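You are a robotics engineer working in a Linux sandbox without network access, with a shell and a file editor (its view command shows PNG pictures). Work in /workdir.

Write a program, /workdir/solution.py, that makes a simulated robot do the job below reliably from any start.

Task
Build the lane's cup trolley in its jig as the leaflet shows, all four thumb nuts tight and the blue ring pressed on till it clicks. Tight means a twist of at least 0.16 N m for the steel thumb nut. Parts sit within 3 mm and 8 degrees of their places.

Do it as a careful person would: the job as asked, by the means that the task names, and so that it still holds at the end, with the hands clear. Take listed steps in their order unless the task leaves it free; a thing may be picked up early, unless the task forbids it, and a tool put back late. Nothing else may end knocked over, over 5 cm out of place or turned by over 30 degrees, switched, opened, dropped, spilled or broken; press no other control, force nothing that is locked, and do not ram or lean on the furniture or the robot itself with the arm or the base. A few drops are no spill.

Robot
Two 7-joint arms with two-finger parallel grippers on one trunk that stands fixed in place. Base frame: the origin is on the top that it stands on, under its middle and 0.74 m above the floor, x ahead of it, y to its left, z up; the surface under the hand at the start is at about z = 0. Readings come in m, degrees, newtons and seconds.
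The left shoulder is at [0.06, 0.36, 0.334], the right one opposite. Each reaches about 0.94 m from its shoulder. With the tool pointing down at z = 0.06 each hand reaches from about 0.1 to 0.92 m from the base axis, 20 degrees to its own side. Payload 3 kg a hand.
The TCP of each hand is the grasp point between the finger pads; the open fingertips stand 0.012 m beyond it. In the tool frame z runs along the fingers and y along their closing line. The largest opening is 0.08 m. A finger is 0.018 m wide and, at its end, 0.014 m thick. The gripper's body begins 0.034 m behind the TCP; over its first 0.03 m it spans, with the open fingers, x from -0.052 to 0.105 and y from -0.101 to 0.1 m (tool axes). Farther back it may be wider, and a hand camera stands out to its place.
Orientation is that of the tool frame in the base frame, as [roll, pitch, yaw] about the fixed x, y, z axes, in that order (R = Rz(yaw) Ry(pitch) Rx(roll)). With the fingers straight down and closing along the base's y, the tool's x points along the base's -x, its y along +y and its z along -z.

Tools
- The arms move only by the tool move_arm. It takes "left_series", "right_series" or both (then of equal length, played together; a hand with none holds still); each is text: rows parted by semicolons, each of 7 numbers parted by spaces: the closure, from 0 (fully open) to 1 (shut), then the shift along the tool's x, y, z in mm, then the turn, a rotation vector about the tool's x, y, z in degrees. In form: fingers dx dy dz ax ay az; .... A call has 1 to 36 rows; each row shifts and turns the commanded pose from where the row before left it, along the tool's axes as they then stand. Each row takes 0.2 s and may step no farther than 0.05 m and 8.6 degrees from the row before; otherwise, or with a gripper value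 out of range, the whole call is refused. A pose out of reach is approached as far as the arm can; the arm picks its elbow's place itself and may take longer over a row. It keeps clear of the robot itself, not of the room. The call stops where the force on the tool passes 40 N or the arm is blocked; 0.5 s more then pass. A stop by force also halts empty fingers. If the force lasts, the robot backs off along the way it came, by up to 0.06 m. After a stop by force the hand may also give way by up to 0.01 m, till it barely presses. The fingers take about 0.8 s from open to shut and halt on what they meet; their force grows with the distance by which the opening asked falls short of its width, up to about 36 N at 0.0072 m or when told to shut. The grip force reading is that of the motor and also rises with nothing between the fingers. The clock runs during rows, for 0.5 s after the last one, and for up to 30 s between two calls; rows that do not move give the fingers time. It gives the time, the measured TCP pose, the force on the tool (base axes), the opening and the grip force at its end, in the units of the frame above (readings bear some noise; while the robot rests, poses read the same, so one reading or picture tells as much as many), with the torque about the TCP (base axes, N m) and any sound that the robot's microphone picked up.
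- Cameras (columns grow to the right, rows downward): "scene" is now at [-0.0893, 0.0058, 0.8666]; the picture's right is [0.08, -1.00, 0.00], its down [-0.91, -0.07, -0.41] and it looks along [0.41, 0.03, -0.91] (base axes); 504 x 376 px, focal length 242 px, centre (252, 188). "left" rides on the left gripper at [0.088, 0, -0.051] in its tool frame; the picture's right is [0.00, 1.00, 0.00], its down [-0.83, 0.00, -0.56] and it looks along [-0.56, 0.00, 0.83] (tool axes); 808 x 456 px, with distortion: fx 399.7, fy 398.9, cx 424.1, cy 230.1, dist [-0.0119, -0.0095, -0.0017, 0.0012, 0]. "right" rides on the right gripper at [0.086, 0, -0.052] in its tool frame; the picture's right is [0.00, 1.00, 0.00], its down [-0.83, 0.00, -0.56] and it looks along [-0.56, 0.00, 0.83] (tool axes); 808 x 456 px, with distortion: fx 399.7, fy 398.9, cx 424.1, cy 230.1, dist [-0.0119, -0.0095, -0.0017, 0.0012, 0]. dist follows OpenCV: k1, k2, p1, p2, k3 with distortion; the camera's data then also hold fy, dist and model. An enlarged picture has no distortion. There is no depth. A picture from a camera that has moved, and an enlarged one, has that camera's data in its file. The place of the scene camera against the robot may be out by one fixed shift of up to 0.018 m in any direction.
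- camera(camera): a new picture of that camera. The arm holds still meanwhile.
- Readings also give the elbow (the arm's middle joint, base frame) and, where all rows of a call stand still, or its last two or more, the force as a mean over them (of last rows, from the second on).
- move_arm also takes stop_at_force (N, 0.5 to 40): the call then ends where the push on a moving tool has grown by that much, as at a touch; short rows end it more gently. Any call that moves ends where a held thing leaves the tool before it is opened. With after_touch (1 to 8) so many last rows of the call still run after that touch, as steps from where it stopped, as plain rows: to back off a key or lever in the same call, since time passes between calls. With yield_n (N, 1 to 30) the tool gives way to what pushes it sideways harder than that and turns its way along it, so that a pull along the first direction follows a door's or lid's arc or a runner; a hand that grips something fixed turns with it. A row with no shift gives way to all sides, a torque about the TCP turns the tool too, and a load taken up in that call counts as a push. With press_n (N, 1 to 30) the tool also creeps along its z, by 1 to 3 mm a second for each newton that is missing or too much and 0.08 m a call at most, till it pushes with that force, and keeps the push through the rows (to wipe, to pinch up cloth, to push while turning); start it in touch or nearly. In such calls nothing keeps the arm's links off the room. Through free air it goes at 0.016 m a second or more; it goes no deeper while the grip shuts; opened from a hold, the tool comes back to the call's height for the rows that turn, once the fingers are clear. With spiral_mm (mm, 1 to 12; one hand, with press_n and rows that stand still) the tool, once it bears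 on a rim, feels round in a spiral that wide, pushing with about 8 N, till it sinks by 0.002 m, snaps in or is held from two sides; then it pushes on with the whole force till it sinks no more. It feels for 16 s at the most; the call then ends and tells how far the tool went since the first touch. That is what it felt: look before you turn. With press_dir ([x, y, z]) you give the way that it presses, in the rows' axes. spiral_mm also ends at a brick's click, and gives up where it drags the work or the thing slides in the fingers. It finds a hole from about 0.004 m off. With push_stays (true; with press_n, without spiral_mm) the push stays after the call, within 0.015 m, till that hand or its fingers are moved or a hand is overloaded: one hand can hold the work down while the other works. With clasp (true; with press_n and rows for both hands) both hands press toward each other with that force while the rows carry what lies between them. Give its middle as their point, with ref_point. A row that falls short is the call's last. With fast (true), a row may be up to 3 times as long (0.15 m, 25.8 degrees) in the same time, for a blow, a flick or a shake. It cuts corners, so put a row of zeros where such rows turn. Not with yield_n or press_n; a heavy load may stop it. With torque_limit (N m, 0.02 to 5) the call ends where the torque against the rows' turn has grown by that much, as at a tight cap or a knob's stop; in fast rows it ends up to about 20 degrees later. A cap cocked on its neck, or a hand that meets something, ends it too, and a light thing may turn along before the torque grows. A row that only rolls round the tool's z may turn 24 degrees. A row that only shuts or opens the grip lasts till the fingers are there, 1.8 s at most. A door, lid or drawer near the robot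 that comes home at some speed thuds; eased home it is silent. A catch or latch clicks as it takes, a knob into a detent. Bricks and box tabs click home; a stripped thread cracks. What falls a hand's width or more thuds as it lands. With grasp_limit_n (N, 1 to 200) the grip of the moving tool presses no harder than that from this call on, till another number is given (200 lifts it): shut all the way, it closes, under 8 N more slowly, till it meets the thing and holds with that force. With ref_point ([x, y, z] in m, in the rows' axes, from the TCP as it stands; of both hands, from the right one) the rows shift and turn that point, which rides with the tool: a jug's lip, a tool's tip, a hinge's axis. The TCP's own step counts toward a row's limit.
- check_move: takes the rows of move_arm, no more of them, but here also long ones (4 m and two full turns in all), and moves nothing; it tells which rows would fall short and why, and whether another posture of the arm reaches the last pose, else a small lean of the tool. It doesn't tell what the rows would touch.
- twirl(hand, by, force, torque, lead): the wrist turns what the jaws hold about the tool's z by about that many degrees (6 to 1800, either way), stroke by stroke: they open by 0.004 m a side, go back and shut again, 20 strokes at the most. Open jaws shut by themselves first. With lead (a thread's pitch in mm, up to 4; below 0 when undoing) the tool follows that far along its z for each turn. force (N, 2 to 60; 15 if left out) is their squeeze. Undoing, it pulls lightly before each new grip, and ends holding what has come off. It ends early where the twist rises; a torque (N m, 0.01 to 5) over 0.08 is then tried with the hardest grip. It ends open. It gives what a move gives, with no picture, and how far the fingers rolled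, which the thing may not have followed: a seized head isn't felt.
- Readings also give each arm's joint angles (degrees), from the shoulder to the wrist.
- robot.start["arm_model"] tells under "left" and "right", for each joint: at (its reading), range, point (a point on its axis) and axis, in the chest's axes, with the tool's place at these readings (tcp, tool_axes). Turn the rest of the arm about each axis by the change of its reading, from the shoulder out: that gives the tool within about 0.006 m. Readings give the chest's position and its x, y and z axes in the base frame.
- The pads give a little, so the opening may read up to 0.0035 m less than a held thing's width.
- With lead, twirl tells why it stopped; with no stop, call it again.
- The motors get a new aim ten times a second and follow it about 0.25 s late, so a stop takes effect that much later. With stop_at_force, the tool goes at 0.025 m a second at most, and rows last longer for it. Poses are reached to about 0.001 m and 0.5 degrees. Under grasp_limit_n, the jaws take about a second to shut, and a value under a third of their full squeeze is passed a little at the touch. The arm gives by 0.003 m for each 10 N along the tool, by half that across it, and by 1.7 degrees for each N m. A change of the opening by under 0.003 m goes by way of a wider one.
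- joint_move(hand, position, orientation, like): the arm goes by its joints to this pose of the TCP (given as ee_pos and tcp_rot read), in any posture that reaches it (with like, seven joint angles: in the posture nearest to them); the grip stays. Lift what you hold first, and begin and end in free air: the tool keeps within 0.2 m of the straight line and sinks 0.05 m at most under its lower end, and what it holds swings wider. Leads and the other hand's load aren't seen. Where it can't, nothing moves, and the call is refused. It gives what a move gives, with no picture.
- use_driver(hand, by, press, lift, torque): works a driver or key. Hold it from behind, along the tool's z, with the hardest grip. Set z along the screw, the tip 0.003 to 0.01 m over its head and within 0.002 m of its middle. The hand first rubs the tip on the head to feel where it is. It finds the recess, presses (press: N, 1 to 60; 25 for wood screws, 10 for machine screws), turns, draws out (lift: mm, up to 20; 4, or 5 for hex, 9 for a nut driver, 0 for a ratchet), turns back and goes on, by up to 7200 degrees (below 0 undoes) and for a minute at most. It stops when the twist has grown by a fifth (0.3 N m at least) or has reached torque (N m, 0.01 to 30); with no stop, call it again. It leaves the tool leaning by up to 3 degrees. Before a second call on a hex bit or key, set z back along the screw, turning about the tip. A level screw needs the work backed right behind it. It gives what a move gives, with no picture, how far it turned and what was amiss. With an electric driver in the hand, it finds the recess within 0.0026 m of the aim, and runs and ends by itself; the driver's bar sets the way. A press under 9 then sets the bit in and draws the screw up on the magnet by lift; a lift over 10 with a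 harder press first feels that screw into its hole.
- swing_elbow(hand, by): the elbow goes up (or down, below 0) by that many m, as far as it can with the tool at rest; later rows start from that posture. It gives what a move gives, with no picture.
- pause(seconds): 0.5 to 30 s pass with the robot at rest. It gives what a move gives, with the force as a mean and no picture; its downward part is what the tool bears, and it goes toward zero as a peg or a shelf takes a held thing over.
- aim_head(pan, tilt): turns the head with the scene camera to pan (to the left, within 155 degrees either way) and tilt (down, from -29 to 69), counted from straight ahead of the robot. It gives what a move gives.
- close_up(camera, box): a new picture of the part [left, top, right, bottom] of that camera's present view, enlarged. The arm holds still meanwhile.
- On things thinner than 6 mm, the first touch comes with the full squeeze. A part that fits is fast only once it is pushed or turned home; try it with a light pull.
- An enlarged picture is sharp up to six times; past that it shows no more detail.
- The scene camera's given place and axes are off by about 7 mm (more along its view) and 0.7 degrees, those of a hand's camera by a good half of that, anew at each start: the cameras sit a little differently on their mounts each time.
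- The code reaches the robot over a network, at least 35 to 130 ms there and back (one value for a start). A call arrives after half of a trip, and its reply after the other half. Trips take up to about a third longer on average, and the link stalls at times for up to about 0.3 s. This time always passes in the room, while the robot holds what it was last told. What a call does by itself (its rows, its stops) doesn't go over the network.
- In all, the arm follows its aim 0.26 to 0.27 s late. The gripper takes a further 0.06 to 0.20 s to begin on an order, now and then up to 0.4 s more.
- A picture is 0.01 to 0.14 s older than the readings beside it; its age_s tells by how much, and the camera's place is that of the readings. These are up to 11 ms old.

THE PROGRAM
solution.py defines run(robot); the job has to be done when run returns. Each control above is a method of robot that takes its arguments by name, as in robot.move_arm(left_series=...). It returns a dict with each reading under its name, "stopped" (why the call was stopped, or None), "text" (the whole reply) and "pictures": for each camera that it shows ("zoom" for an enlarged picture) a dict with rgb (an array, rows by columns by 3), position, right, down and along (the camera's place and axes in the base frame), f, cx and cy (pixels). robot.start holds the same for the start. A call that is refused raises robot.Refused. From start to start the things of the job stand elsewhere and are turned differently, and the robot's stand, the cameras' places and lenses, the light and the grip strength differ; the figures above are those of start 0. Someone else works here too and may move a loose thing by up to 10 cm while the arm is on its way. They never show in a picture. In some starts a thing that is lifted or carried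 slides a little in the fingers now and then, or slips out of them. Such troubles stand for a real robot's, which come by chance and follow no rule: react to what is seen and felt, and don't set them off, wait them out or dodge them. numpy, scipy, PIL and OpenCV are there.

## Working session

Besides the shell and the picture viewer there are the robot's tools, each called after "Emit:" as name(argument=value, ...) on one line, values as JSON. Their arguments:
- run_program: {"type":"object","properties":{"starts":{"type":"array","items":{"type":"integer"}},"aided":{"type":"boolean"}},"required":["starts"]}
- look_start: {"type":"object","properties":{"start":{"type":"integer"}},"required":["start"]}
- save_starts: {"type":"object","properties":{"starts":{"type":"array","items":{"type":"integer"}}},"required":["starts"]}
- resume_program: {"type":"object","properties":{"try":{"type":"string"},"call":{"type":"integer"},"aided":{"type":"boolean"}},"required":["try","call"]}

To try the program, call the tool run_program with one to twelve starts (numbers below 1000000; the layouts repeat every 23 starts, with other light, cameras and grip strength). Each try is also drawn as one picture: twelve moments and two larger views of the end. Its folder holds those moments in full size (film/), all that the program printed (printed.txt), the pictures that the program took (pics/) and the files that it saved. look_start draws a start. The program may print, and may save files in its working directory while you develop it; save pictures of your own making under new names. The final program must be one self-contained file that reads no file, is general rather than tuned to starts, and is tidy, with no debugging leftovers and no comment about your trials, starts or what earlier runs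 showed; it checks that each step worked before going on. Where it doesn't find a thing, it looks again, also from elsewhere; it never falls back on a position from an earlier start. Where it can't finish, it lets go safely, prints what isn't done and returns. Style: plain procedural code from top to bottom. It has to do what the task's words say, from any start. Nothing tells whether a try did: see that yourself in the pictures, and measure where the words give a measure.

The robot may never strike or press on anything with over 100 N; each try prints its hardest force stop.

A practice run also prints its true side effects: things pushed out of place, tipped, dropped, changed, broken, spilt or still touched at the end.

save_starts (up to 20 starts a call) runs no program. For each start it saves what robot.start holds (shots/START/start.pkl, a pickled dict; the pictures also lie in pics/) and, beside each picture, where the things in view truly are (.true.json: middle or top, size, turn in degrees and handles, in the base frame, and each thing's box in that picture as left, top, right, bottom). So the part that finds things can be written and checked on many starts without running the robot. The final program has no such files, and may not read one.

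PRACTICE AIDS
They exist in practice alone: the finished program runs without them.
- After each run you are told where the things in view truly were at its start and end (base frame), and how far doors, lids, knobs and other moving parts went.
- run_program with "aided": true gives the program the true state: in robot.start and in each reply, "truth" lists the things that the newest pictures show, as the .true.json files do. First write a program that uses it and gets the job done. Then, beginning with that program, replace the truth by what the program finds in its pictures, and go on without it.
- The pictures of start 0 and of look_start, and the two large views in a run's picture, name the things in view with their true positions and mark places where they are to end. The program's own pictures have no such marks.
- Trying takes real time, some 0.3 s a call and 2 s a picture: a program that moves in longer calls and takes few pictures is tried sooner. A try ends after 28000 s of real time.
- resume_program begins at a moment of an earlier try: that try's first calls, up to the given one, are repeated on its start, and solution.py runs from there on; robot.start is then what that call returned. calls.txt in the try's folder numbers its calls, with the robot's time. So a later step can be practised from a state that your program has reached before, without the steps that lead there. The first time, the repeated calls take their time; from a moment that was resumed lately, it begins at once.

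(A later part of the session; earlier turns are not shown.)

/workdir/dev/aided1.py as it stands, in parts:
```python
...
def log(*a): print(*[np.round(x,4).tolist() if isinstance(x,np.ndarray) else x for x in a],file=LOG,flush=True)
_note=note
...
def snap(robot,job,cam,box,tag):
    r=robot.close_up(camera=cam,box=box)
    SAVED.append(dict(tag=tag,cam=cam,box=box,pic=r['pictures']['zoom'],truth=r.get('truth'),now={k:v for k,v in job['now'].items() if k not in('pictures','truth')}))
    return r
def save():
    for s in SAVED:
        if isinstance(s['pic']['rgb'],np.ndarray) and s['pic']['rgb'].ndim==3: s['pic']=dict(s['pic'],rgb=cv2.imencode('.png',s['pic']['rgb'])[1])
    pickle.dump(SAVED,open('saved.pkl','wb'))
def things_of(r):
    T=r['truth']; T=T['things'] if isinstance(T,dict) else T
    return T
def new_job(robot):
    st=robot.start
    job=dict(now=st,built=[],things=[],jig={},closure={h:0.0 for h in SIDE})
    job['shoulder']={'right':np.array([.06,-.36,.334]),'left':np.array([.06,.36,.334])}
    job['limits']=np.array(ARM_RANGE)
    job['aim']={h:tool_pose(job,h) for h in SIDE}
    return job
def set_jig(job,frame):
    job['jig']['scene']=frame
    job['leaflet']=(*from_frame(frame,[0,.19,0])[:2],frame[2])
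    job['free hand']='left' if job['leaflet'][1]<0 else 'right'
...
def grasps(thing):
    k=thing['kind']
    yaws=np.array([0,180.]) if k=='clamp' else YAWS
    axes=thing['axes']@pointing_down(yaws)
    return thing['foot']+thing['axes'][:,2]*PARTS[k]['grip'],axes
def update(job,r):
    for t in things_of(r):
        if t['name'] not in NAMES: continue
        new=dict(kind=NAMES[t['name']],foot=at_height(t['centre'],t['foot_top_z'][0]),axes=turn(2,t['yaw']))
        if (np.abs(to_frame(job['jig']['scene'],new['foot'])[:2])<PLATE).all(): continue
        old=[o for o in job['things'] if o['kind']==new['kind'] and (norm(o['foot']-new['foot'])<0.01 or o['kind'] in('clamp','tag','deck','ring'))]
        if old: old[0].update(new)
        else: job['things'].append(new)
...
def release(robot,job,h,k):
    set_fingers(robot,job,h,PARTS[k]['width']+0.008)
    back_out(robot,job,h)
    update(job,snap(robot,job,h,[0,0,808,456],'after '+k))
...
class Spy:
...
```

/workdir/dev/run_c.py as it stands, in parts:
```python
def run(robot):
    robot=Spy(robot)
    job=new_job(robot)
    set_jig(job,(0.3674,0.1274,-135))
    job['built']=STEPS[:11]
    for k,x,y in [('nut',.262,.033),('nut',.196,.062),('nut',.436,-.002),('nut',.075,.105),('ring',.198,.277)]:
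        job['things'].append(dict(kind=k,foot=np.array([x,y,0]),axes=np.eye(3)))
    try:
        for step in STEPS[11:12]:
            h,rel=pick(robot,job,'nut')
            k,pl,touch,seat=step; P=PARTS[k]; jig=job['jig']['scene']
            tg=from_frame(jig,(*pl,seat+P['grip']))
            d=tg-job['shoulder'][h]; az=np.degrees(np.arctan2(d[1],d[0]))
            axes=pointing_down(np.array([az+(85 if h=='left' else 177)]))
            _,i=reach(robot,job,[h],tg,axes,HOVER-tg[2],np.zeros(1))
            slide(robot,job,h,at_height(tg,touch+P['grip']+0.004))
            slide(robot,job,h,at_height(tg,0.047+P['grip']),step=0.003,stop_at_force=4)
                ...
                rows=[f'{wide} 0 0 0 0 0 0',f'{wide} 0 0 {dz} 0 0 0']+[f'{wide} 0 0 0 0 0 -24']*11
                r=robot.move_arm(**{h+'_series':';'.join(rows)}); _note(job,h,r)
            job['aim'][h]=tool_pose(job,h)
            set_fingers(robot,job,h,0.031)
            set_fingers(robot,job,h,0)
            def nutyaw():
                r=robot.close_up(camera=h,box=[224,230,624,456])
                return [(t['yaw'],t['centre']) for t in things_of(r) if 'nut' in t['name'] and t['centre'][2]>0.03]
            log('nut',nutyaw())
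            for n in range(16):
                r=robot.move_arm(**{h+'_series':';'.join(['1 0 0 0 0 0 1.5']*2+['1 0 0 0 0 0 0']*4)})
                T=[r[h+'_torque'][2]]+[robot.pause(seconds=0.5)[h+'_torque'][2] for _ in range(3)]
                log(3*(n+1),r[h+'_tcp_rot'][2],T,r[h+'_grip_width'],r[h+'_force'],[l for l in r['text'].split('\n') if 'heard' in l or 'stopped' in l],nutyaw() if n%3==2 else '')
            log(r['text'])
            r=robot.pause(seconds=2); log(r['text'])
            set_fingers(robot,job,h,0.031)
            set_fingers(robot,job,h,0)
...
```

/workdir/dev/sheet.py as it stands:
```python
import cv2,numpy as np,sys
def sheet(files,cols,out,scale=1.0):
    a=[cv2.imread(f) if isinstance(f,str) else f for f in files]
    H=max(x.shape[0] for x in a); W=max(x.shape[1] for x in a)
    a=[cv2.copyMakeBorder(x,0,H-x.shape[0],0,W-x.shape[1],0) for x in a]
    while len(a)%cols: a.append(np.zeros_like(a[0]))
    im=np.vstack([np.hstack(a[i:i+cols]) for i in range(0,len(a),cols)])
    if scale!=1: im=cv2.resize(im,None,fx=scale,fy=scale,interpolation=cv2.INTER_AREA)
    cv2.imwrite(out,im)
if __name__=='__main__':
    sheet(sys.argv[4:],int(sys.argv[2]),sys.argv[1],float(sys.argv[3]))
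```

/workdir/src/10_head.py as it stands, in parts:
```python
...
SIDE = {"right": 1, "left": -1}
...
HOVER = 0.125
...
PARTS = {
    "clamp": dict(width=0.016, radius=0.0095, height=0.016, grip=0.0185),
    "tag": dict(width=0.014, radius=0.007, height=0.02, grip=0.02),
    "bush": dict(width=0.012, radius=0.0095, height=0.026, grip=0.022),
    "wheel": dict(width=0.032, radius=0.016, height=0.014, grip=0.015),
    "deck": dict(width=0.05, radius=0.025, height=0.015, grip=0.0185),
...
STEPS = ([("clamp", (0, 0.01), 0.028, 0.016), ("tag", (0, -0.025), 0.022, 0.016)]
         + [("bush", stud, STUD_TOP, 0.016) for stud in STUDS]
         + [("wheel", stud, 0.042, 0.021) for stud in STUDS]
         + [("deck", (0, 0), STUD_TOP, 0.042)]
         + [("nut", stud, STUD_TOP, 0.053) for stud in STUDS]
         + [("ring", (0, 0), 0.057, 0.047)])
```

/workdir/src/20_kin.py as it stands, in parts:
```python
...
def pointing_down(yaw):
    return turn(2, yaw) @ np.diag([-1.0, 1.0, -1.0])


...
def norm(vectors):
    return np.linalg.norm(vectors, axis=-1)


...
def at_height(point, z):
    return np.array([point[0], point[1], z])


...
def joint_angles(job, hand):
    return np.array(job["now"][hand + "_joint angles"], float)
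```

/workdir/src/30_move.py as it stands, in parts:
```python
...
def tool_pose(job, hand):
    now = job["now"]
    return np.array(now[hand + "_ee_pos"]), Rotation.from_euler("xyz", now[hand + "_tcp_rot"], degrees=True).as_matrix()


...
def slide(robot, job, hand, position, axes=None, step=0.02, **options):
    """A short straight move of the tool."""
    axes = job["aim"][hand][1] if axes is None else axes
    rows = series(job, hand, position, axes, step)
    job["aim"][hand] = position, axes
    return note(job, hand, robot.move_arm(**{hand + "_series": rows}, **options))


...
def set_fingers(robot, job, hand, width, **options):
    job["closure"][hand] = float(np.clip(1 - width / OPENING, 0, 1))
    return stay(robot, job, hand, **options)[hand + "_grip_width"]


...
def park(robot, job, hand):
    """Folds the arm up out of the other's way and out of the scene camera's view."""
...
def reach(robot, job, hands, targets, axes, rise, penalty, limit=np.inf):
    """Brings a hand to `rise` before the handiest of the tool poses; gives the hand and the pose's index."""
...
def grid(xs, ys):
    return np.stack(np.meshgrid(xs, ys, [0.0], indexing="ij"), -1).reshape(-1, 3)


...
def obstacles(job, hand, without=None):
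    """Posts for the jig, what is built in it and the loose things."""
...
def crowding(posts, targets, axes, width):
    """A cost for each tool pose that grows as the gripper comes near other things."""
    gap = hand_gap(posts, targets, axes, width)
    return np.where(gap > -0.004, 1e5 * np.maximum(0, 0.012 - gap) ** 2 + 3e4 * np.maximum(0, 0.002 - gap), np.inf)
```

Emit:
resume_program(try="015_start0", call=193, aided=true)

```text
start 0: the program ran to its end; ended at 499 s after 137 calls; force stops 0; side effects: cart nut2 is still touched; picture: runs/018_start0/film.png
truly, at the start (base frame, m): brass bush middle [0.585, 0.338, 0.013], turned -147.0 degrees; guide wheel middle [0.514, 0.218, 0.007], turned 15.0 degrees; guide wheel middle [0.286, 0.39, 0.007], turned -33.0 degrees; brass bush middle [0.595, 0.255, 0.013], turned -30.0 degrees; guide wheel middle [0.389, 0.324, 0.007], turned -100.0 degrees; guide wheel middle [0.555, 0.398, 0.007], turned -110.0 degrees; belt clamp middle [0.489, 0.301, 0.008], turned 120.0 degrees; sensor tag middle [0.509, 0.127, 0.01], turned -87.0 degrees; trolley deck middle [0.303, -0.076, 0.018], turned -115.0 degrees; steel thumb nut middle [0.075, 0.105, 0.007], turned -80.0 degrees; steel thumb nut middle [0.196, 0.062, 0.007], turned 2.0 degrees; steel thumb nut middle [0.262, 0.033, 0.007], turned -58.0 degrees; cup ring middle [0.198, 0.277, 0.011], turned 103.0 degrees; leaflet middle [0.572, -0.077, 0.133], turned -135.0 degrees; trolley chassis middle [0.368, 0.127, 0.034], turned -135.0 degrees
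truly, at the end (base frame, m): brass bush middle [0.308, 0.108, 0.029], turned 165.0 degrees; guide wheel middle [0.308, 0.108, 0.029], turned 45.0 degrees; guide wheel middle [0.349, 0.066, 0.029], turned 180.0 degrees; brass bush middle [0.386, 0.188, 0.03], turned 27.0 degrees; guide wheel middle [0.386, 0.188, 0.03], turned -135.0 degrees; trolley deck middle [0.367, 0.127, 0.05], turned -134.0 degrees; steel thumb nut middle [0.075, 0.105, 0.007], turned -80.0 degrees; steel thumb nut middle [0.196, 0.062, 0.007], turned 2.0 degrees; steel thumb nut middle [0.427, 0.147, 0.055], turned 106.0 degrees; steel thumb nut middle [0.262, 0.033, 0.007], turned -58.0 degrees; cup ring middle [0.198, 0.277, 0.011], turned 103.0 degrees; trolley chassis middle [0.368, 0.127, 0.034], turned -135.0 degrees; leaflet middle [0.572, -0.077, 0.133], turned -135.0 degrees
```

```bash
cd /workdir; sed -n '/^nut/,$p' runs/018_start0/log.txt | grep -v "^right\|^chest\|^head\|joint\|elbow\|_pos\|_rot" | cut -c1-200
```

```text
nut [(123.0, [0.427, 0.146, 0.054])]
3 169.5 [0.05, 0.01, 0.01, 0.01] 0.0219 [0.8, -1.0, 1.1] [] 
6 166.3 [0.05, 0.02, 0.02, 0.02] 0.0219 [0.1, -0.5, -0.4] [] 
9 163.4 [0.04, 0.04, 0.02, 0.02] 0.0219 [0.2, -0.5, 0.2] [] [(115.0, [0.427, 0.146, 0.054])]
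12 160.5 [0.06, 0.01, 0.03, 0.02] 0.0219 [-0.2, 0.3, 0.5] [] 
15 157.5 [0.04, 0.03, 0.05, 0.05] 0.0219 [0.3, -0.2, -0.7] [] 
18 154.5 [0.05, 0.02, 0.1, 0.02] 0.0219 [-0.2, -0.9, 0.4] [] [(107.0, [0.427, 0.146, 0.054])]
21 151.5 [0.05, -0.02, 0.0, 0.02] 0.0219 [-0.7, 0.0, -0.5] [] 
24 148.3 [0.04, 0.0, -0.03, -0.05] 0.0216 [0.6, 0.2, 0.2] [] 
27 145.5 [0.02, 0.0, -0.02, -0.01] 0.021 [0.8, -0.3, 0.0] [] [(107.0, [0.427, 0.146, 0.054])]
30 142.5 [0.1, 0.03, 0.04, 0.01] 0.021 [0.4, 0.0, -0.4] [] 
33 139.4 [0.08, 0.09, 0.04, 0.03] 0.021 [0.3, 0.6, -0.1] [] 
36 136.7 [0.18, 0.12, 0.09, 0.06] 0.021 [-0.2, -0.7, 0.5] [] [(101.0, [0.428, 0.146, 0.054])]
39 133.8 [0.19, 0.07, 0.09, 0.1] 0.021 [1.1, -0.2, -0.2] [] 
42 130.6 [0.13, 0.06, 0.07, 0.03] 0.021 [-1.0, -1.0, 0.1] [] 
45 127.7 [0.15, 0.12, 0.11, 0.11] 0.021 [-1.2, -0.4, -0.7] [] [(93.0, [0.428, 0.146, 0.054])]
48 124.9 [0.12, 0.17, -0.03, 0.16] 0.021 [1.1, 0.7, 0.0] [] 
t: 451.3
left_force: [1.1, 0.7, 0.0]
left_mean force: [-0.09, -0.34, 0.43]
left_torque: [0.02, 0.0, 0.12]
left_grip_width: 0.021
left_grasp_force: 35.9
t: 457.0
left_force: [-0.3, -0.2, 0.6]
left_mean force: [0.04, 0.12, 0.26]
left_torque: [-0.01, 0.02, 0.05]
left_grip_width: 0.021
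left_grasp_force: 36.0
  t 458.1 l [0.4278, 0.1455, 0.0616] [179.9, -0.5, 124.2] F [0.2, -0.3, 0.2] T [-0.01, 0.02, 0.0] w 0.0313 0.0 q [-9, 19, 33, 148, -33, 19, -1] 
  t 459.4 l [0.4278, 0.1455, 0.0616] [-180.0, -0.5, 124.3] F [0.1, 0.4, 0.1] T [-0.07, 0.08, -0.03] w 0.0212 36.0 q [-9, 19, 33, 148, -33, 19, -1] 
-2 126.0 [-0.08, -0.02, -0.01] 
-4 128.0 [-0.12, -0.05, 0.02] 
-6 130.1 [-0.13, -0.12, -0.05] [(93.0, [0.428, 0.147, 0.054])]
-8 131.9 [-0.09, -0.12, -0.09] 
-10 133.8 [-0.18, -0.08, -0.07] 
-12 136.3 [-0.11, -0.02, -0.01] [(98.0, [0.428, 0.146, 0.054])]
-14 138.2 [-0.07, -0.08, -0.04] 
-16 140.1 [-0.06, -0.02, -0.02] 
-18 142.0 [-0.11, -0.06, -0.03] [(104.0, [0.427, 0.147, 0.055])]
-20 144.2 [-0.04, -0.07, -0.04] 
```

```bash
cd /workdir
cat > solution.py <<'E'
import time
def run(robot):
    t=time.time(); robot.pause(seconds=5); print('real s for 5 s', time.time()-t)
    t=time.time(); robot.close_up(camera='left',box=[0,0,808,456]); print('picture', time.time()-t)
E
```

```text
(no output)
```

Emit:
resume_program(try="015_start0", call=193)

```text
start 0: the program ran to its end; ended at 306 s after 2 calls; force stops 0; side effects: none; picture: runs/019_start0/film.png
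truly, at the start (base frame, m): brass bush middle [0.585, 0.338, 0.013], turned -147.0 degrees; guide wheel middle [0.514, 0.218, 0.007], turned 15.0 degrees; guide wheel middle [0.286, 0.39, 0.007], turned -33.0 degrees; brass bush middle [0.595, 0.255, 0.013], turned -30.0 degrees; guide wheel middle [0.389, 0.324, 0.007], turned -100.0 degrees; guide wheel middle [0.555, 0.398, 0.007], turned -110.0 degrees; belt clamp middle [0.489, 0.301, 0.008], turned 120.0 degrees; sensor tag middle [0.509, 0.127, 0.01], turned -87.0 degrees; trolley deck middle [0.303, -0.076, 0.018], turned -115.0 degrees; steel thumb nut middle [0.075, 0.105, 0.007], turned -80.0 degrees; steel thumb nut middle [0.196, 0.062, 0.007], turned 2.0 degrees; steel thumb nut middle [0.262, 0.033, 0.007], turned -58.0 degrees; cup ring middle [0.198, 0.277, 0.011], turned 103.0 degrees; leaflet middle [0.572, -0.077, 0.133], turned -135.0 degrees; trolley chassis middle [0.368, 0.127, 0.034], turned -135.0 degrees
truly, at the end (base frame, m): brass bush middle [0.308, 0.108, 0.029], turned 164.0 degrees; guide wheel middle [0.428, 0.146, 0.029], turned 16.0 degrees; guide wheel middle [0.308, 0.108, 0.029], turned 44.0 degrees; guide wheel middle [0.349, 0.066, 0.029], turned 180.0 degrees; brass bush middle [0.387, 0.187, 0.029], turned 27.0 degrees; guide wheel middle [0.387, 0.188, 0.029], turned -135.0 degrees; trolley deck middle [0.368, 0.126, 0.05], turned -134.0 degrees; steel thumb nut middle [0.075, 0.105, 0.007], turned -80.0 degrees; steel thumb nut middle [0.196, 0.062, 0.007], turned 2.0 degrees; steel thumb nut middle [0.436, -0.002, 0.007], turned -12.0 degrees; steel thumb nut middle [0.262, 0.033, 0.007], turned -58.0 degrees; cup ring middle [0.198, 0.277, 0.011], turned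 103.0 degrees; trolley chassis middle [0.368, 0.127, 0.034], turned -135.0 degrees; leaflet middle [0.572, -0.077, 0.133], turned -135.0 degrees
real s for 5 s 4.792904376983643
picture 1.880800485610962
```

```bash
nproc; ps aux --sort=-%cpu | head -4 | cut -c1-150
```

```text
2
USER       PID %CPU %MEM    VSZ   RSS TTY      STAT START   TIME COMMAND
agent     2663 25.0  0.1   7112  4228 ?        R    17:34   0:00 ps aux --sort=-%cpu
root         1  0.3  0.3  68096 13400 ?        S<Ll 15:52   0:23 /process_api --firecracker-init --addr 0.0.0.0:2024 --max-ws-buffer-size 32768 --bloc
```

```bash
cd /workdir && cat > dev/run_d.py <<'E'
def run(robot):
    robot=Spy(robot)
    job=new_job(robot)
    rng=np.random.default_rng(1)
    try:
        yaw=[t for t in things_of(robot.start) if t['name']=='leaflet'][0]['yaw']
        set_jig(job,(0.3677,0.1273 if yaw<-90 else -0.1273,yaw))
        for h in SIDE:
            p=job['aim'][h][0]
            slide(robot,job,h,at_height(p,max(p[2],0.37)),step=0.04)
        for h in SIDE: park(robot,job,h)
        job['now']=robot.aim_head(pan=0,tilt=64)
        snap(robot,job,'scene',[0,0,504,376],'scene')
        for top in (104,198):
            for left in (63,189,315): update(job,snap(robot,job,'scene',[left,top,left+126,top+94],'tile'))
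        h=job['free hand']; c=np.array([*job['jig']['scene'][:2],0])+[*rng.normal(0,0.01,2),0]
        d=c-job['shoulder'][h]; az=np.degrees(np.arctan2(d[1],d[0]))
        for rel,side in [(60,0.0),(-30,-0.07),(-30,0.07),(-130,0)]:
            yaws=az-SIDE[h]*rel+np.array([0,15,-15,30,-30.])
            axes=pointing_down(yaws)
            tg=c+axes@[0.055,side,-0.195]
            _,i=reach(robot,job,[h],tg,axes,0,np.abs(yaws-yaws[0]))
            log('view',i)
            job['now']=robot.pause(seconds=0.5)
            update(job,snap(robot,job,h,[0,0,808,456],'jig'))
        for k in ['clamp','tag','bush','wheel','deck','nut','nut','ring']:
            th=[t for t in job['things'] if t['kind']==k]
            if not th: log('NOT SEEN',k); continue
            thing=th[-1]; job['things']=[thing]+[t for t in job['things'] if t is not thing]
            tg,axes=grasps(thing)
            pen=crowding(obstacles(job,h,thing),tg,axes,min(.078,PARTS[k]['width']+.016))
            hh,i=reach(robot,job,[h],tg+[*rng.normal(0,0.004,2),0],axes,HOVER-PARTS[k]['grip'],pen)
            log('hover',k,thing['foot'],hh,None if i is None else pen[i])
            if hh: update(job,snap(robot,job,h,[0,0,808,456],'hover '+k))
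        log(sorted(t['kind'] for t in job['things']))
    finally:
        save()
E
cat src/10_head.py src/20_kin.py src/30_move.py dev/aided1.py dev/run_d.py > solution.py
```

```text
(no output)
```

Emit:
run_program(starts=[1,3,4,15], aided=true)

```text
start 1: the program ran to its end; ended at 101 s after 74 calls; force stops 0; side effects: none; picture: runs/020_start1/film.png
truly, at the start (base frame, m): guide wheel middle [0.413, 0.028, 0.007], turned 53.0 degrees; guide wheel middle [0.349, 0.102, 0.007], turned -78.0 degrees; guide wheel middle [0.2, 0.044, 0.007], turned -72.0 degrees; guide wheel middle [0.115, 0.021, 0.007], turned -73.0 degrees; belt clamp middle [0.162, 0.096, 0.008], turned -52.0 degrees; trolley deck middle [0.522, -0.267, 0.014], turned -54.0 degrees; steel thumb nut middle [0.654, -0.205, 0.007], turned -5.0 degrees; steel thumb nut middle [0.47, -0.047, 0.007], turned 64.0 degrees; steel thumb nut middle [0.654, -0.336, 0.007], turned 1.0 degrees; cup ring middle [0.308, -0.274, 0.011], turned -87.0 degrees; leaflet middle [0.61, 0.045, 0.133], turned -46.0 degrees; trolley chassis middle [0.368, -0.127, 0.034], turned -45.0 degrees
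truly, at the end (base frame, m): guide wheel middle [0.413, 0.028, 0.007], turned 53.0 degrees; guide wheel middle [0.349, 0.102, 0.007], turned -78.0 degrees; guide wheel middle [0.2, 0.044, 0.007], turned -72.0 degrees; brass bush middle [0.24, -0.224, 0.013], turned -162.0 degrees; guide wheel middle [0.115, 0.021, 0.007], turned -73.0 degrees; belt clamp middle [0.162, 0.096, 0.008], turned -52.0 degrees; trolley deck middle [0.522, -0.267, 0.014], turned -54.0 degrees; steel thumb nut middle [0.654, -0.205, 0.007], turned -5.0 degrees; steel thumb nut middle [0.654, -0.336, 0.007], turned 1.0 degrees; cup ring middle [0.308, -0.274, 0.011], turned -87.0 degrees; trolley chassis middle [0.368, -0.127, 0.034], turned -45.0 degrees; leaflet middle [0.61, 0.045, 0.133], turned -46.0 degrees

start 3: the program ran to its end; ended at 48 s after 49 calls; force stops 0; side effects: none; picture: runs/020_start3/film.png
truly, at the start (base frame, m): brass bush middle [0.426, 0.25, 0.013], turned 74.0 degrees; guide wheel middle [0.518, 0.25, 0.007], turned -95.0 degrees; guide wheel middle [0.417, 0.341, 0.007], turned -124.0 degrees; guide wheel middle [0.47, 0.01, 0.007], turned 135.0 degrees; brass bush middle [0.45, 0.307, 0.013], turned -82.0 degrees; guide wheel middle [0.492, 0.082, 0.007], turned -46.0 degrees; belt clamp middle [0.619, 0.393, 0.008], turned -45.0 degrees; sensor tag middle [0.647, 0.177, 0.01], turned -37.0 degrees; trolley deck middle [0.313, -0.049, 0.017], turned -81.0 degrees; steel thumb nut middle [0.31, 0.179, 0.007], turned -109.0 degrees; steel thumb nut middle [0.22, 0.133, 0.007], turned 20.0 degrees; steel thumb nut middle [0.2, 0.073, 0.007], turned -54.0 degrees; steel thumb nut middle [0.271, 0.263, 0.007], turned 80.0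 degrees; cup ring middle [0.139, -0.007, 0.011], turned -136.0 degrees; leaflet middle [0.579, -0.083, 0.133], turned -135.0 degrees; trolley chassis middle [0.368, 0.127, 0.034], turned -135.0 degrees
truly, at the end (base frame, m): brass bush middle [0.426, 0.25, 0.013], turned 74.0 degrees; guide wheel middle [0.518, 0.25, 0.007], turned -95.0 degrees; brass bush middle [0.315, 0.24, 0.013], turned 12.0 degrees; guide wheel middle [0.417, 0.341, 0.007], turned -124.0 degrees; guide wheel middle [0.47, 0.01, 0.007], turned 135.0 degrees; brass bush middle [0.45, 0.307, 0.013], turned -82.0 degrees; guide wheel middle [0.492, 0.082, 0.007], turned -46.0 degrees; belt clamp middle [0.619, 0.393, 0.008], turned -45.0 degrees; sensor tag middle [0.647, 0.177, 0.01], turned -37.0 degrees; trolley deck middle [0.313, -0.049, 0.017], turned -81.0 degrees; steel thumb nut middle [0.31, 0.179, 0.007], turned -109.0 degrees; steel thumb nut middle [0.271, 0.263, 0.007], turned 80.0 degrees; cup ring middle [0.139, -0.007, 0.011], turned -136.0 degrees; trolley chassis middle [0.368, 0.127, 0.034], turned -135.0 degrees; leaflet middle [0.579, -0.083, 0.133], turned -135.0 degrees

start 4: the program ran to its end; ended at 90 s after 86 calls; force stops 0; side effects: none; picture: runs/020_start4/film.png
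truly, at the start (base frame, m): guide wheel middle [0.519, 0.255, 0.007], turned 96.0 degrees; brass bush middle [0.458, 0.073, 0.013], turned 61.0 degrees; brass bush middle [0.491, 0.046, 0.013], turned -148.0 degrees; guide wheel middle [0.578, 0.463, 0.007], turned -37.0 degrees; brass bush middle [0.425, 0.018, 0.013], turned -45.0 degrees; guide wheel middle [0.523, 0.111, 0.007], turned 85.0 degrees; belt clamp middle [0.56, 0.204, 0.008], turned -85.0 degrees; sensor tag middle [0.658, 0.251, 0.01], turned -89.0 degrees; trolley deck middle [0.178, 0.23, 0.008], turned -79.0 degrees; steel thumb nut middle [0.493, 0.162, 0.007], turned 148.0 degrees; cup ring middle [0.15, 0.042, 0.011], turned 176.0 degrees; leaflet middle [0.572, -0.077, 0.133], turned -135.0 degrees; trolley chassis middle [0.368, 0.127, 0.034], turned -135.0 degrees
truly, at the end (base frame, m): brass bush middle [0.368, -0.004, 0.013], turned 61.0 degrees; guide wheel middle [0.519, 0.255, 0.007], turned 96.0 degrees; brass bush middle [0.458, 0.073, 0.013], turned 61.0 degrees; guide wheel middle [0.275, 0.397, 0.007], turned -4.0 degrees; brass bush middle [0.491, 0.046, 0.013], turned -148.0 degrees; guide wheel middle [0.578, 0.463, 0.007], turned -37.0 degrees; brass bush middle [0.425, 0.018, 0.013], turned -45.0 degrees; guide wheel middle [0.523, 0.111, 0.007], turned 85.0 degrees; belt clamp middle [0.56, 0.204, 0.008], turned -85.0 degrees; sensor tag middle [0.658, 0.251, 0.01], turned -89.0 degrees; trolley deck middle [0.178, 0.23, 0.008], turned -79.0 degrees; steel thumb nut middle [0.493, 0.162, 0.007], turned 148.0 degrees; steel thumb nut middle [0.104, -0.04, 0.007], turned 128.0 degrees; steel thumb nut middle [0.274, 0.011, 0.007], turned 29.0 degrees; steel thumb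 nut middle [0.385, -0.076, 0.007], turned 32.0 degrees; cup ring middle [0.15, 0.042, 0.011], turned 176.0 degrees

start 15: the program ran to its end; ended at 58 s after 57 calls; force stops 0; side effects: none; picture: runs/020_start15/film.png
truly, at the start (base frame, m): guide wheel middle [0.601, 0.262, 0.007], turned -89.0 degrees; brass bush middle [0.523, 0.306, 0.013], turned 5.0 degrees; guide wheel middle [0.487, 0.051, 0.007], turned 41.0 degrees; guide wheel middle [0.568, 0.152, 0.007], turned 45.0 degrees; brass bush middle [0.507, 0.147, 0.013], turned -56.0 degrees; guide wheel middle [0.341, 0.314, 0.007], turned 113.0 degrees; belt clamp middle [0.392, 0.428, 0.008], turned 56.0 degrees; sensor tag middle [0.656, 0.236, 0.01], turned -124.0 degrees; trolley deck middle [0.223, 0.228, 0.008], turned -48.0 degrees; steel thumb nut middle [0.108, -0.025, 0.007], turned -178.0 degrees; steel thumb nut middle [0.45, -0.011, 0.007], turned 77.0 degrees; cup ring middle [0.314, -0.12, 0.011], turned 34.0 degrees; leaflet middle [0.572, -0.077, 0.133], turned -135.0 degrees; trolley chassis middle [0.368, 0.127, 0.034], turned -135.0 degrees
truly, at the end (base frame, m): brass bush middle [0.156, 0.105, 0.013], turned -114.0 degrees; guide wheel middle [0.601, 0.262, 0.007], turned -89.0 degrees; brass bush middle [0.523, 0.306, 0.013], turned 5.0 degrees; guide wheel middle [0.487, 0.051, 0.007], turned 41.0 degrees; guide wheel middle [0.568, 0.152, 0.007], turned 45.0 degrees; brass bush middle [0.507, 0.147, 0.013], turned -56.0 degrees; guide wheel middle [0.341, 0.314, 0.007], turned 113.0 degrees; belt clamp middle [0.392, 0.428, 0.008], turned 56.0 degrees; sensor tag middle [0.656, 0.236, 0.01], turned -124.0 degrees; trolley deck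 middle [0.223, 0.228, 0.008], turned -48.0 degrees; steel thumb nut middle [0.108, -0.025, 0.007], turned -178.0 degrees; steel thumb nut middle [0.45, -0.011, 0.007], turned 77.0 degrees; steel thumb nut middle [0.419, 0.049, 0.007], turned 29.0 degrees; steel thumb nut middle [0.383, 0.001, 0.007], turned 77.0 degrees; cup ring middle [0.314, -0.12, 0.011], turned 34.0 degrees; leaflet middle [0.572, -0.077, 0.133], turned -135.0 degrees
```

```bash
cd /workdir; ls -ld --time-style=full-iso runs/02[0-3]*/ runs/02[0-3]*/log.txt | cut -c30-; grep -h "^hover\|NOT\|^view\|^\[" runs/02[0-3]*/log.txt | tr '\n' ';' | cut -c1-2500
```

```text
 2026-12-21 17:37:31.952589532 +0000 runs/020_start1/
 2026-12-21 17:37:24.068589260 +0000 runs/020_start1/log.txt
 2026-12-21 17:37:07.632588694 +0000 runs/020_start15/
 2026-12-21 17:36:59.888588427 +0000 runs/020_start15/log.txt
 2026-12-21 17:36:58.028588363 +0000 runs/020_start3/
 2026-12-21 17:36:50.672588109 +0000 runs/020_start3/log.txt
 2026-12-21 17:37:30.420589479 +0000 runs/020_start4/
 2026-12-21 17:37:22.284589199 +0000 runs/020_start4/log.txt
view 0;view 0;view 0;view 0;hover clamp [0.162, 0.096, 0.0] right 0.0;hover tag [0.152, -0.188, 0.0] None None;hover bush [0.24, -0.224, 0.0] right 0.0;hover wheel [0.115, 0.021, 0.0] None None;hover deck [0.522, -0.267, 0.0] right 0.0;hover nut [0.221, -0.052, 0.0] right 0.0;hover nut [0.654, -0.336, 0.0] right 0.0;hover ring [0.308, -0.274, 0.0] right 0.0;['bush', 'bush', 'bush', 'bush', 'clamp', 'deck', 'nut', 'nut', 'nut', 'nut', 'ring', 'tag', 'wheel', 'wheel', 'wheel', 'wheel'];view 0;view 0;view 0;view 0;hover clamp [0.392, 0.428, 0.0] left 0.0;hover tag [0.656, 0.236, 0.0] left 0.0;hover bush [0.156, 0.105, 0.0] left 0.0;hover wheel [0.341, 0.314, 0.0] left 0.0;hover deck [0.223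, 0.228, 0.0] left 0.0;hover nut [0.383, 0.001, 0.0] left 9.41588075193357;hover nut [0.419, 0.049, 0.0] left 0.018149338584433895;hover ring [0.314, -0.12, 0.0] left 0.0;['bush', 'bush', 'bush', 'bush', 'clamp', 'deck', 'nut', 'nut', 'nut', 'nut', 'ring', 'tag', 'wheel', 'wheel', 'wheel', 'wheel'];view 0;view 0;view 0;view 0;hover clamp [0.619, 0.393, 0.0] left 0.0;hover tag [0.647, 0.177, 0.0] left 0.0;hover bush [0.156, 0.276, 0.0] None None;hover wheel [0.492, 0.082, 0.0] left 0.14070558907004807;hover deck [0.313, -0.049, 0.008] left 0.14345105379201814;hover nut [0.271, 0.263, 0.0] left 0.0;hover nut [0.2, 0.073, 0.0] left 0.0;hover ring [0.139, -0.007, 0.0] left 0.0;['bush', 'bush', 'bush', 'bush', 'clamp', 'deck', 'nut', 'nut', 'nut', 'nut', 'ring', 'tag', 'wheel', 'wheel', 'wheel', 'wheel'];view 0;view 0;view 0;view 0;hover clamp [0.56, 0.204, 0.0] left 0.0;hover tag [0.658, 0.251, 0.0] left 0.0;hover bush [0.368, -0.004, 0.0] left 0.250693349148602;hover wheel [0.523, 0.111, 0.0] left 0.0;hover deck [0.178, 0.23, 0.0] None None;hover nut [0.104, -0.04, 0.0] None None;hover nut [0.385, -0.076, 0.0] left 0.0;hover ring [0.15, 0.042, 0.0] left 0.0;['bush', 'bush', 'bush', 'bush', 'clamp', 'deck', 'nut', 'nut', 'nut', 'nut', 'ring', 'tag', 'wheel', 'wheel', 'wheel', 'wheel'];
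```

```bash
cd /workdir
sed -n '/hover clamp/,/hover bush/p' runs/020_start1/log.txt | sed 's/F \[.*q \[/q [/; s/.hand.: //; s/.orientation.: \[[^]]*\]//; s/it found no way.*//' | cut -c1-150 | head -24
```

```text
hover clamp [0.162, 0.096, 0.0] right 0.0
  t 32.1 r [0.1559, -0.1868, 0.1247] [179.8, -0.1, 77.9] q [-14, -13, 64, 163, -152, -25, -53] 
  t 33.3 r [0.1559, -0.1863, 0.1249] [180.0, 0.0, 62.6] q [-15, -13, 66, 163, -150, -25, -40] 
  t 34.6 r [0.156, -0.1864, 0.1245] [-179.9, -0.1, 47.8] q [-14, -12, 64, 163, -153, -24, -22] 
  t 36.6 r [0.1555, -0.1859, 0.1248] [180.0, -0.1, 93.2] q [-14, -12, 65, 163, -152, -25, -69] 
  t 41.9 r [0.3476, 0.03, 0.2474] [-149.8, 27.5, -76.9] q [71, -7, -9, 159, 32, -14, -68] 
REFUSED joint_move {'right', 'position': [0.156, -0.186, 0.125], , 'like': [135.469, -11.864, -64.335, 162.96, 153.516, -24.552, -87.0]} 
  t 44.2 r [0.325, -0.0909, 0.1848] [-174.4, 27.9, -132.8] q [98, -9, -32, 161, 93, -19, -77] 
REFUSED joint_move {'right', 'position': [0.156, -0.186, 0.125], , 'like': [135.469, -11.864, -64.335, 162.96, 153.516, -24.552, -87.0]} 
  t 45.8 r [0.256, -0.1469, 0.1465] [178.7, 16.1, -156.7] q [116, -10, -47, 162, 123, -22, -82] 
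REFUSED joint_move {'right', 'position': [0.156, -0.186, 0.125], , 'like': [135.469, -11.864, -64.335, 162.96, 153.516, -24.552, -87.0]} 
  t 50.6 r [0.2432, 0.0826, 0.2358] [-145.3, 15.8, -43.1] q [36, -6, 22, 158, -42, -13, -30] 
  t 54.0 r [0.1555, -0.1861, 0.1243] [-179.9, 0.1, 33.2] q [-16, -13, 66, 164, -150, -25, -11] 
  t 55.3 r [0.1558, -0.1865, 0.1252] [-179.9, 0.1, 18.1] q [-14, -12, 64, 163, -152, -25, 6] 
  t 60.7 r [0.3479, 0.0295, 0.2481] [-155.8, 32.5, -88.4] q [72, -7, -10, 159, 35, -14, -59] 
  t 64.2 r [0.1553, -0.1864, 0.1245] [-179.8, 0.1, -147.1] q [137, -12, -65, 163, 151, -25, -114] 
  t 67.1 r [0.1561, -0.1859, 0.1251] [179.9, 0.1, 122.8] q [135, -11, -64, 163, 154, -24, -28] 
  t 69.7 r [0.1556, -0.1864, 0.1248] [179.9, -0.2, -161.9] q [139, -14, -66, 164, 149, -25, -96] 
REFUSED joint_move {'right', 'position': [0.156, -0.186, 0.125], , 'like': [137.221, -12.932, -65.303, 163.31, 151.175, -24.944, -39.0]} 
REFUSED joint_move {'right', 'position': [0.156, -0.186, 0.125], , 'like': [138.06, -13.566, -65.901, 163.505, 149.988, -25.172, -67.65]} 
REFUSED joint_move {'right', 'position': [0.156, -0.187, 0.125], , 'like': [138.48, -13.883, -66.201, 163.603, 149.394, -25.286, -81.975]} 
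  t 75.2 r [0.2452, 0.0917, 0.2542] [-140.3, -9.7, -9.4] q [47, -7, 13, 159, -32, -14, -80] 
  t 78.8 r [0.1553, -0.1865, 0.1245] [179.9, -0.2, 108.0] q [-12, -12, 63, 163, -154, -24, -82] 
hover tag [0.152, -0.188, 0.0] None None
```

```bash
cd /workdir && python3 - <<'E'
s=open('dev/run_c.py').read()
a=s.index("            log('nut',nutyaw())"); b=s.index('    finally:')
s=s[:a].replace('STEPS[11:12]','STEPS[11:13]').replace("and t['centre'][2]>0.03","and norm(np.array(t['centre'])-tg)<0.03")+'''            log('nut',nutyaw(),joint_angles(job,h)[6])
            def extra(r): return [l for l in r['text'].split('\\n') if not l.startswith(('t:','left_','right_','chest','head'))]
            if joint_angles(job,h)[6]<20:
                set_fingers(robot,job,h,0.031)
                n=int((60-joint_angles(job,h)[6])//24)
                _note(job,h,robot.move_arm(**{h+'_series':';'.join([f'{wide} 0 0 0 0 0 -24']*n)}))
                set_fingers(robot,job,h,0)
            if step is STEPS[11]:
                for n in range(12):
                    r=robot.move_arm(**{h+'_series':';'.join(['1 0 0 0 0 0 4']*5)})
                    log(20*(n+1),r[h+'_tcp_rot'][2],r[h+'_torque'],r[h+'_grip_width'],extra(r),nutyaw())
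            else:
                for tq in (0.2,0.3):
                    r=robot.twirl(hand=h,by=200,force=15,torque=tq,lead=1.5); _note(job,h,r)
                    log('twirl',tq,r['t'],r[h+'_tcp_rot'][2],extra(r),nutyaw())
            job['aim'][h]=tool_pose(job,h)
            job['built'].append(step)
            release(robot,job,h,'nut')
'''+s[b:]
open('dev/run_c.py','w').write(s)
E
cat src/10_head.py src/20_kin.py src/30_move.py dev/aided1.py dev/run_c.py > solution.py
```

```text
(no output)
```

Emit:
resume_program(try="015_start0", call=193, aided=true)

```text
start 0: the program ran to its end; ended at 520 s after 99 calls; force stops 0; side effects: none; picture: runs/021_start0/film.png
truly, at the start (base frame, m): brass bush middle [0.585, 0.338, 0.013], turned -147.0 degrees; guide wheel middle [0.514, 0.218, 0.007], turned 15.0 degrees; guide wheel middle [0.286, 0.39, 0.007], turned -33.0 degrees; brass bush middle [0.595, 0.255, 0.013], turned -30.0 degrees; guide wheel middle [0.389, 0.324, 0.007], turned -100.0 degrees; guide wheel middle [0.555, 0.398, 0.007], turned -110.0 degrees; belt clamp middle [0.489, 0.301, 0.008], turned 120.0 degrees; sensor tag middle [0.509, 0.127, 0.01], turned -87.0 degrees; trolley deck middle [0.303, -0.076, 0.018], turned -115.0 degrees; steel thumb nut middle [0.075, 0.105, 0.007], turned -80.0 degrees; steel thumb nut middle [0.196, 0.062, 0.007], turned 2.0 degrees; steel thumb nut middle [0.262, 0.033, 0.007], turned -58.0 degrees; cup ring middle [0.198, 0.277, 0.011], turned 103.0 degrees; leaflet middle [0.572, -0.077, 0.133], turned -135.0 degrees; trolley chassis middle [0.368, 0.127, 0.034], turned -135.0 degrees
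truly, at the end (base frame, m): brass bush middle [0.308, 0.109, 0.029], turned 164.0 degrees; guide wheel middle [0.428, 0.146, 0.029], turned 15.0 degrees; guide wheel middle [0.308, 0.109, 0.029], turned 45.0 degrees; guide wheel middle [0.348, 0.068, 0.029], turned 178.0 degrees; brass bush middle [0.388, 0.187, 0.029], turned 26.0 degrees; guide wheel middle [0.388, 0.187, 0.029], turned -136.0 degrees; trolley deck middle [0.368, 0.127, 0.049], turned -136.0 degrees; steel thumb nut middle [0.075, 0.105, 0.007], turned -80.0 degrees; steel thumb nut middle [0.196, 0.062, 0.007], turned 2.0 degrees; steel thumb nut middle [0.428, 0.146, 0.054], turned 83.0 degrees; steel thumb nut middle [0.348, 0.067, 0.054], turned -54.0 degrees; cup ring middle [0.198, 0.277, 0.011], turned 103.0 degrees; trolley chassis middle [0.368, 0.127, 0.034], turned -135.0 degrees; leaflet middle [0.572, -0.077, 0.133], turned -135.0 degrees
```

```bash
cd /workdir; grep -v "^  t \|^==" runs/021_start0/log.txt | cut -c1-260
```

```text
nut [(115.0, [0.428, 0.147, 0.054])] 22.7
20 132.1 [-0.01, 0.02, 0.27] 0.0213 ["left joints allow a turn about the tool's z of: [240.0, -180.0]"] [(97.0, [0.428, 0.146, 0.054])]
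40 112.3 [-0.01, -0.07, 0.26] 0.0221 ["left joints allow a turn about the tool's z of: [220.0, -200.0]"] [(86.0, [0.428, 0.146, 0.054])]
60 91.8 [-0.05, 0.09, 0.01] 0.0215 ["left joints allow a turn about the tool's z of: [200.0, -220.0]"] [(86.0, [0.428, 0.146, 0.054])]
80 72.3 [0.02, 0.19, 0.15] 0.0224 ["left joints allow a turn about the tool's z of: [180.0, -240.0]"] [(86.0, [0.428, 0.146, 0.054])]
100 52.1 [0.03, -0.02, -0.13] 0.0215 ["left joints allow a turn about the tool's z of: [160.0, -260.0]"] [(86.0, [0.428, 0.146, 0.054])]
120 32.0 [-0.03, 0.0, 0.16] 0.0223 ["left joints allow a turn about the tool's z of: [140.0, -280.0]"] [(85.0, [0.428, 0.146, 0.054])]
140 12.2 [0.18, -0.01, 0.09] 0.0215 ["left joints allow a turn about the tool's z of: [120.0, -300.0]"] [(85.0, [0.428, 0.146, 0.054])]
160 -7.7 [0.07, 0.01, 0.19] 0.0221 ["left joints allow a turn about the tool's z of: [100.0, -320.0]"] [(84.0, [0.428, 0.146, 0.054])]
180 -27.3 [-0.03, 0.06, 0.41] 0.0217 ["left joints allow a turn about the tool's z of: [80.0, -340.0]"] [(84.0, [0.428, 0.146, 0.054])]
200 -48.1 [-0.02, 0.05, 0.08] 0.0219 ["left joints allow a turn about the tool's z of: [60.0, -360.0]"] [(84.0, [0.428, 0.146, 0.054])]
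220 -67.6 [-0.03, -0.06, 0.4] 0.0217 ["left joints allow a turn about the tool's z of: [40.0, -360.0]"] [(83.0, [0.428, 0.146, 0.054])]
240 -87.9 [0.02, -0.07, 0.11] 0.0217 ["left joints allow a turn about the tool's z of: [20.0, -360.0]"] [(83.0, [0.428, 0.146, 0.054])]
nut [(-39.0, [0.348, 0.067, 0.054])] 40.1
twirl 0.2 499.5 -67.4 ['fingers rolled: 200.0', 'strokes: 3'] [(-54.0, [0.348, 0.067, 0.054])]
twirl 0.3 517.5 -87.2 ['fingers rolled: 200.0', 'strokes: 2'] [(-54.0, [0.348, 0.067, 0.054])]
```

```bash
cd /workdir
cat > src/40_see.py <<'E'
# ---------------------------------------------------------------- pictures

def camera_of(picture, fix):
    """The camera's place and axes, set right by a shift and a turn in its own axes."""
    u, _, v = np.linalg.svd(np.array([picture["right"], picture["down"], picture["along"]]).T)
    axes = u @ v
    return picture["position"] + axes @ fix[:3], axes @ Rotation.from_rotvec(fix[3:]).as_matrix()


def view_of(picture, fix):
    place, axes = camera_of(picture, fix)
    return dict(rgb=picture["rgb"], place=place, axes=axes, f=picture["f"],
                centre=np.array([picture["cx"], picture["cy"]]))


def project(view, points):
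    seen = (points - view["place"]) @ view["axes"]
    return view["centre"] + view["f"] * seen[..., :2] / np.maximum(seen[..., 2:], 1e-3)


def on_level(view, pixels, z):
    """Where the rays through pixels meet a level plane."""
    pixels = np.asarray(pixels, float)
    rays = np.concatenate([(pixels - view["centre"]) / view["f"], np.ones(pixels.shape[:-1] + (1,))], -1) @ view["axes"].T
    return view["place"] + rays * (z - view["place"][2]) / np.minimum(rays[..., 2:], -1e-6)


def in_picture(view, pixels, margin=1):
    return ((pixels >= margin) & (pixels <= np.array(view["rgb"].shape[1::-1]) - 1 - margin)).all(-1)


def sample(image, pixels):
    flat = pixels.reshape(-1, 2).astype(np.float32)
    flat = np.pad(flat, ((0, -len(flat) % 256), (0, 0))).reshape(-1, 256, 2)
    values = cv2.remap(image, flat, None, cv2.INTER_LINEAR, borderMode=cv2.BORDER_REPLICATE)
    return values.reshape((-1,) + image.shape[2:])[:pixels.size // 2].reshape(pixels.shape[:-1] + image.shape[2:])


E
cat > dev/data.py <<'E'
import sys,pickle,glob,cv2,numpy as np
sys.path.insert(0,'/workdir/dev')
from sheet import sheet
exec(''.join(open(f).read() for f in sorted(glob.glob('/workdir/src/[1-4]*.py'))))
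np.set_printoptions(suppress=True,precision=4,linewidth=200)
NAMES={'belt clamp':'clamp','sensor tag':'tag','brass bush':'bush','guide wheel':'wheel','trolley deck':'deck','steel thumb nut':'nut','cup ring':'ring','leaflet':'leaflet','trolley chassis':'chassis'}
def load(run):
    S=pickle.load(open(run+'/saved.pkl','rb'))
    for s in S:
        s['pic']['rgb']=cv2.imdecode(s['pic']['rgb'],1)
        T=s.get('truth') or []; T=T['things'] if isinstance(T,dict) else T
        s['T']=[dict(t,kind=NAMES.get(t['name'],t['name'])) for t in T]
    return S
E
python3 - <<'E'
exec(open('/workdir/dev/data.py').read())
ims=[]
for run in sorted(glob.glob('runs/020_*')):
    S=load(run)
    P=grid(np.arange(0.8,-0.02,-0.001),np.arange(0.56,-0.56,-0.001)).reshape(820,1120,3)+[0,0,0.008]
    im=np.zeros(P.shape,np.uint8)
    for s in S[1:7]:
        v=view_of(s['pic'],np.zeros(6)); uv=project(v,P); m=in_picture(v,uv,0); im[m]=sample(v['rgb'],uv)[m]
    ims.append(im[...,::-1])
print(S[1]['pic'].keys(), S[1]['pic']['f'],S[1]['pic']['cx'],S[7]['pic']['f'],S[7]['pic']['cx'],S[7]['pic']['cy'])
sheet(ims,2,'/tmp/v.png',0.68)
E
```

```text
dict_keys(['position', 'right', 'down', 'along', 'f', 'cx', 'cy', 'age_s', 'rgb']) 752.1 756.0 380.0 424.7 228.0
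```

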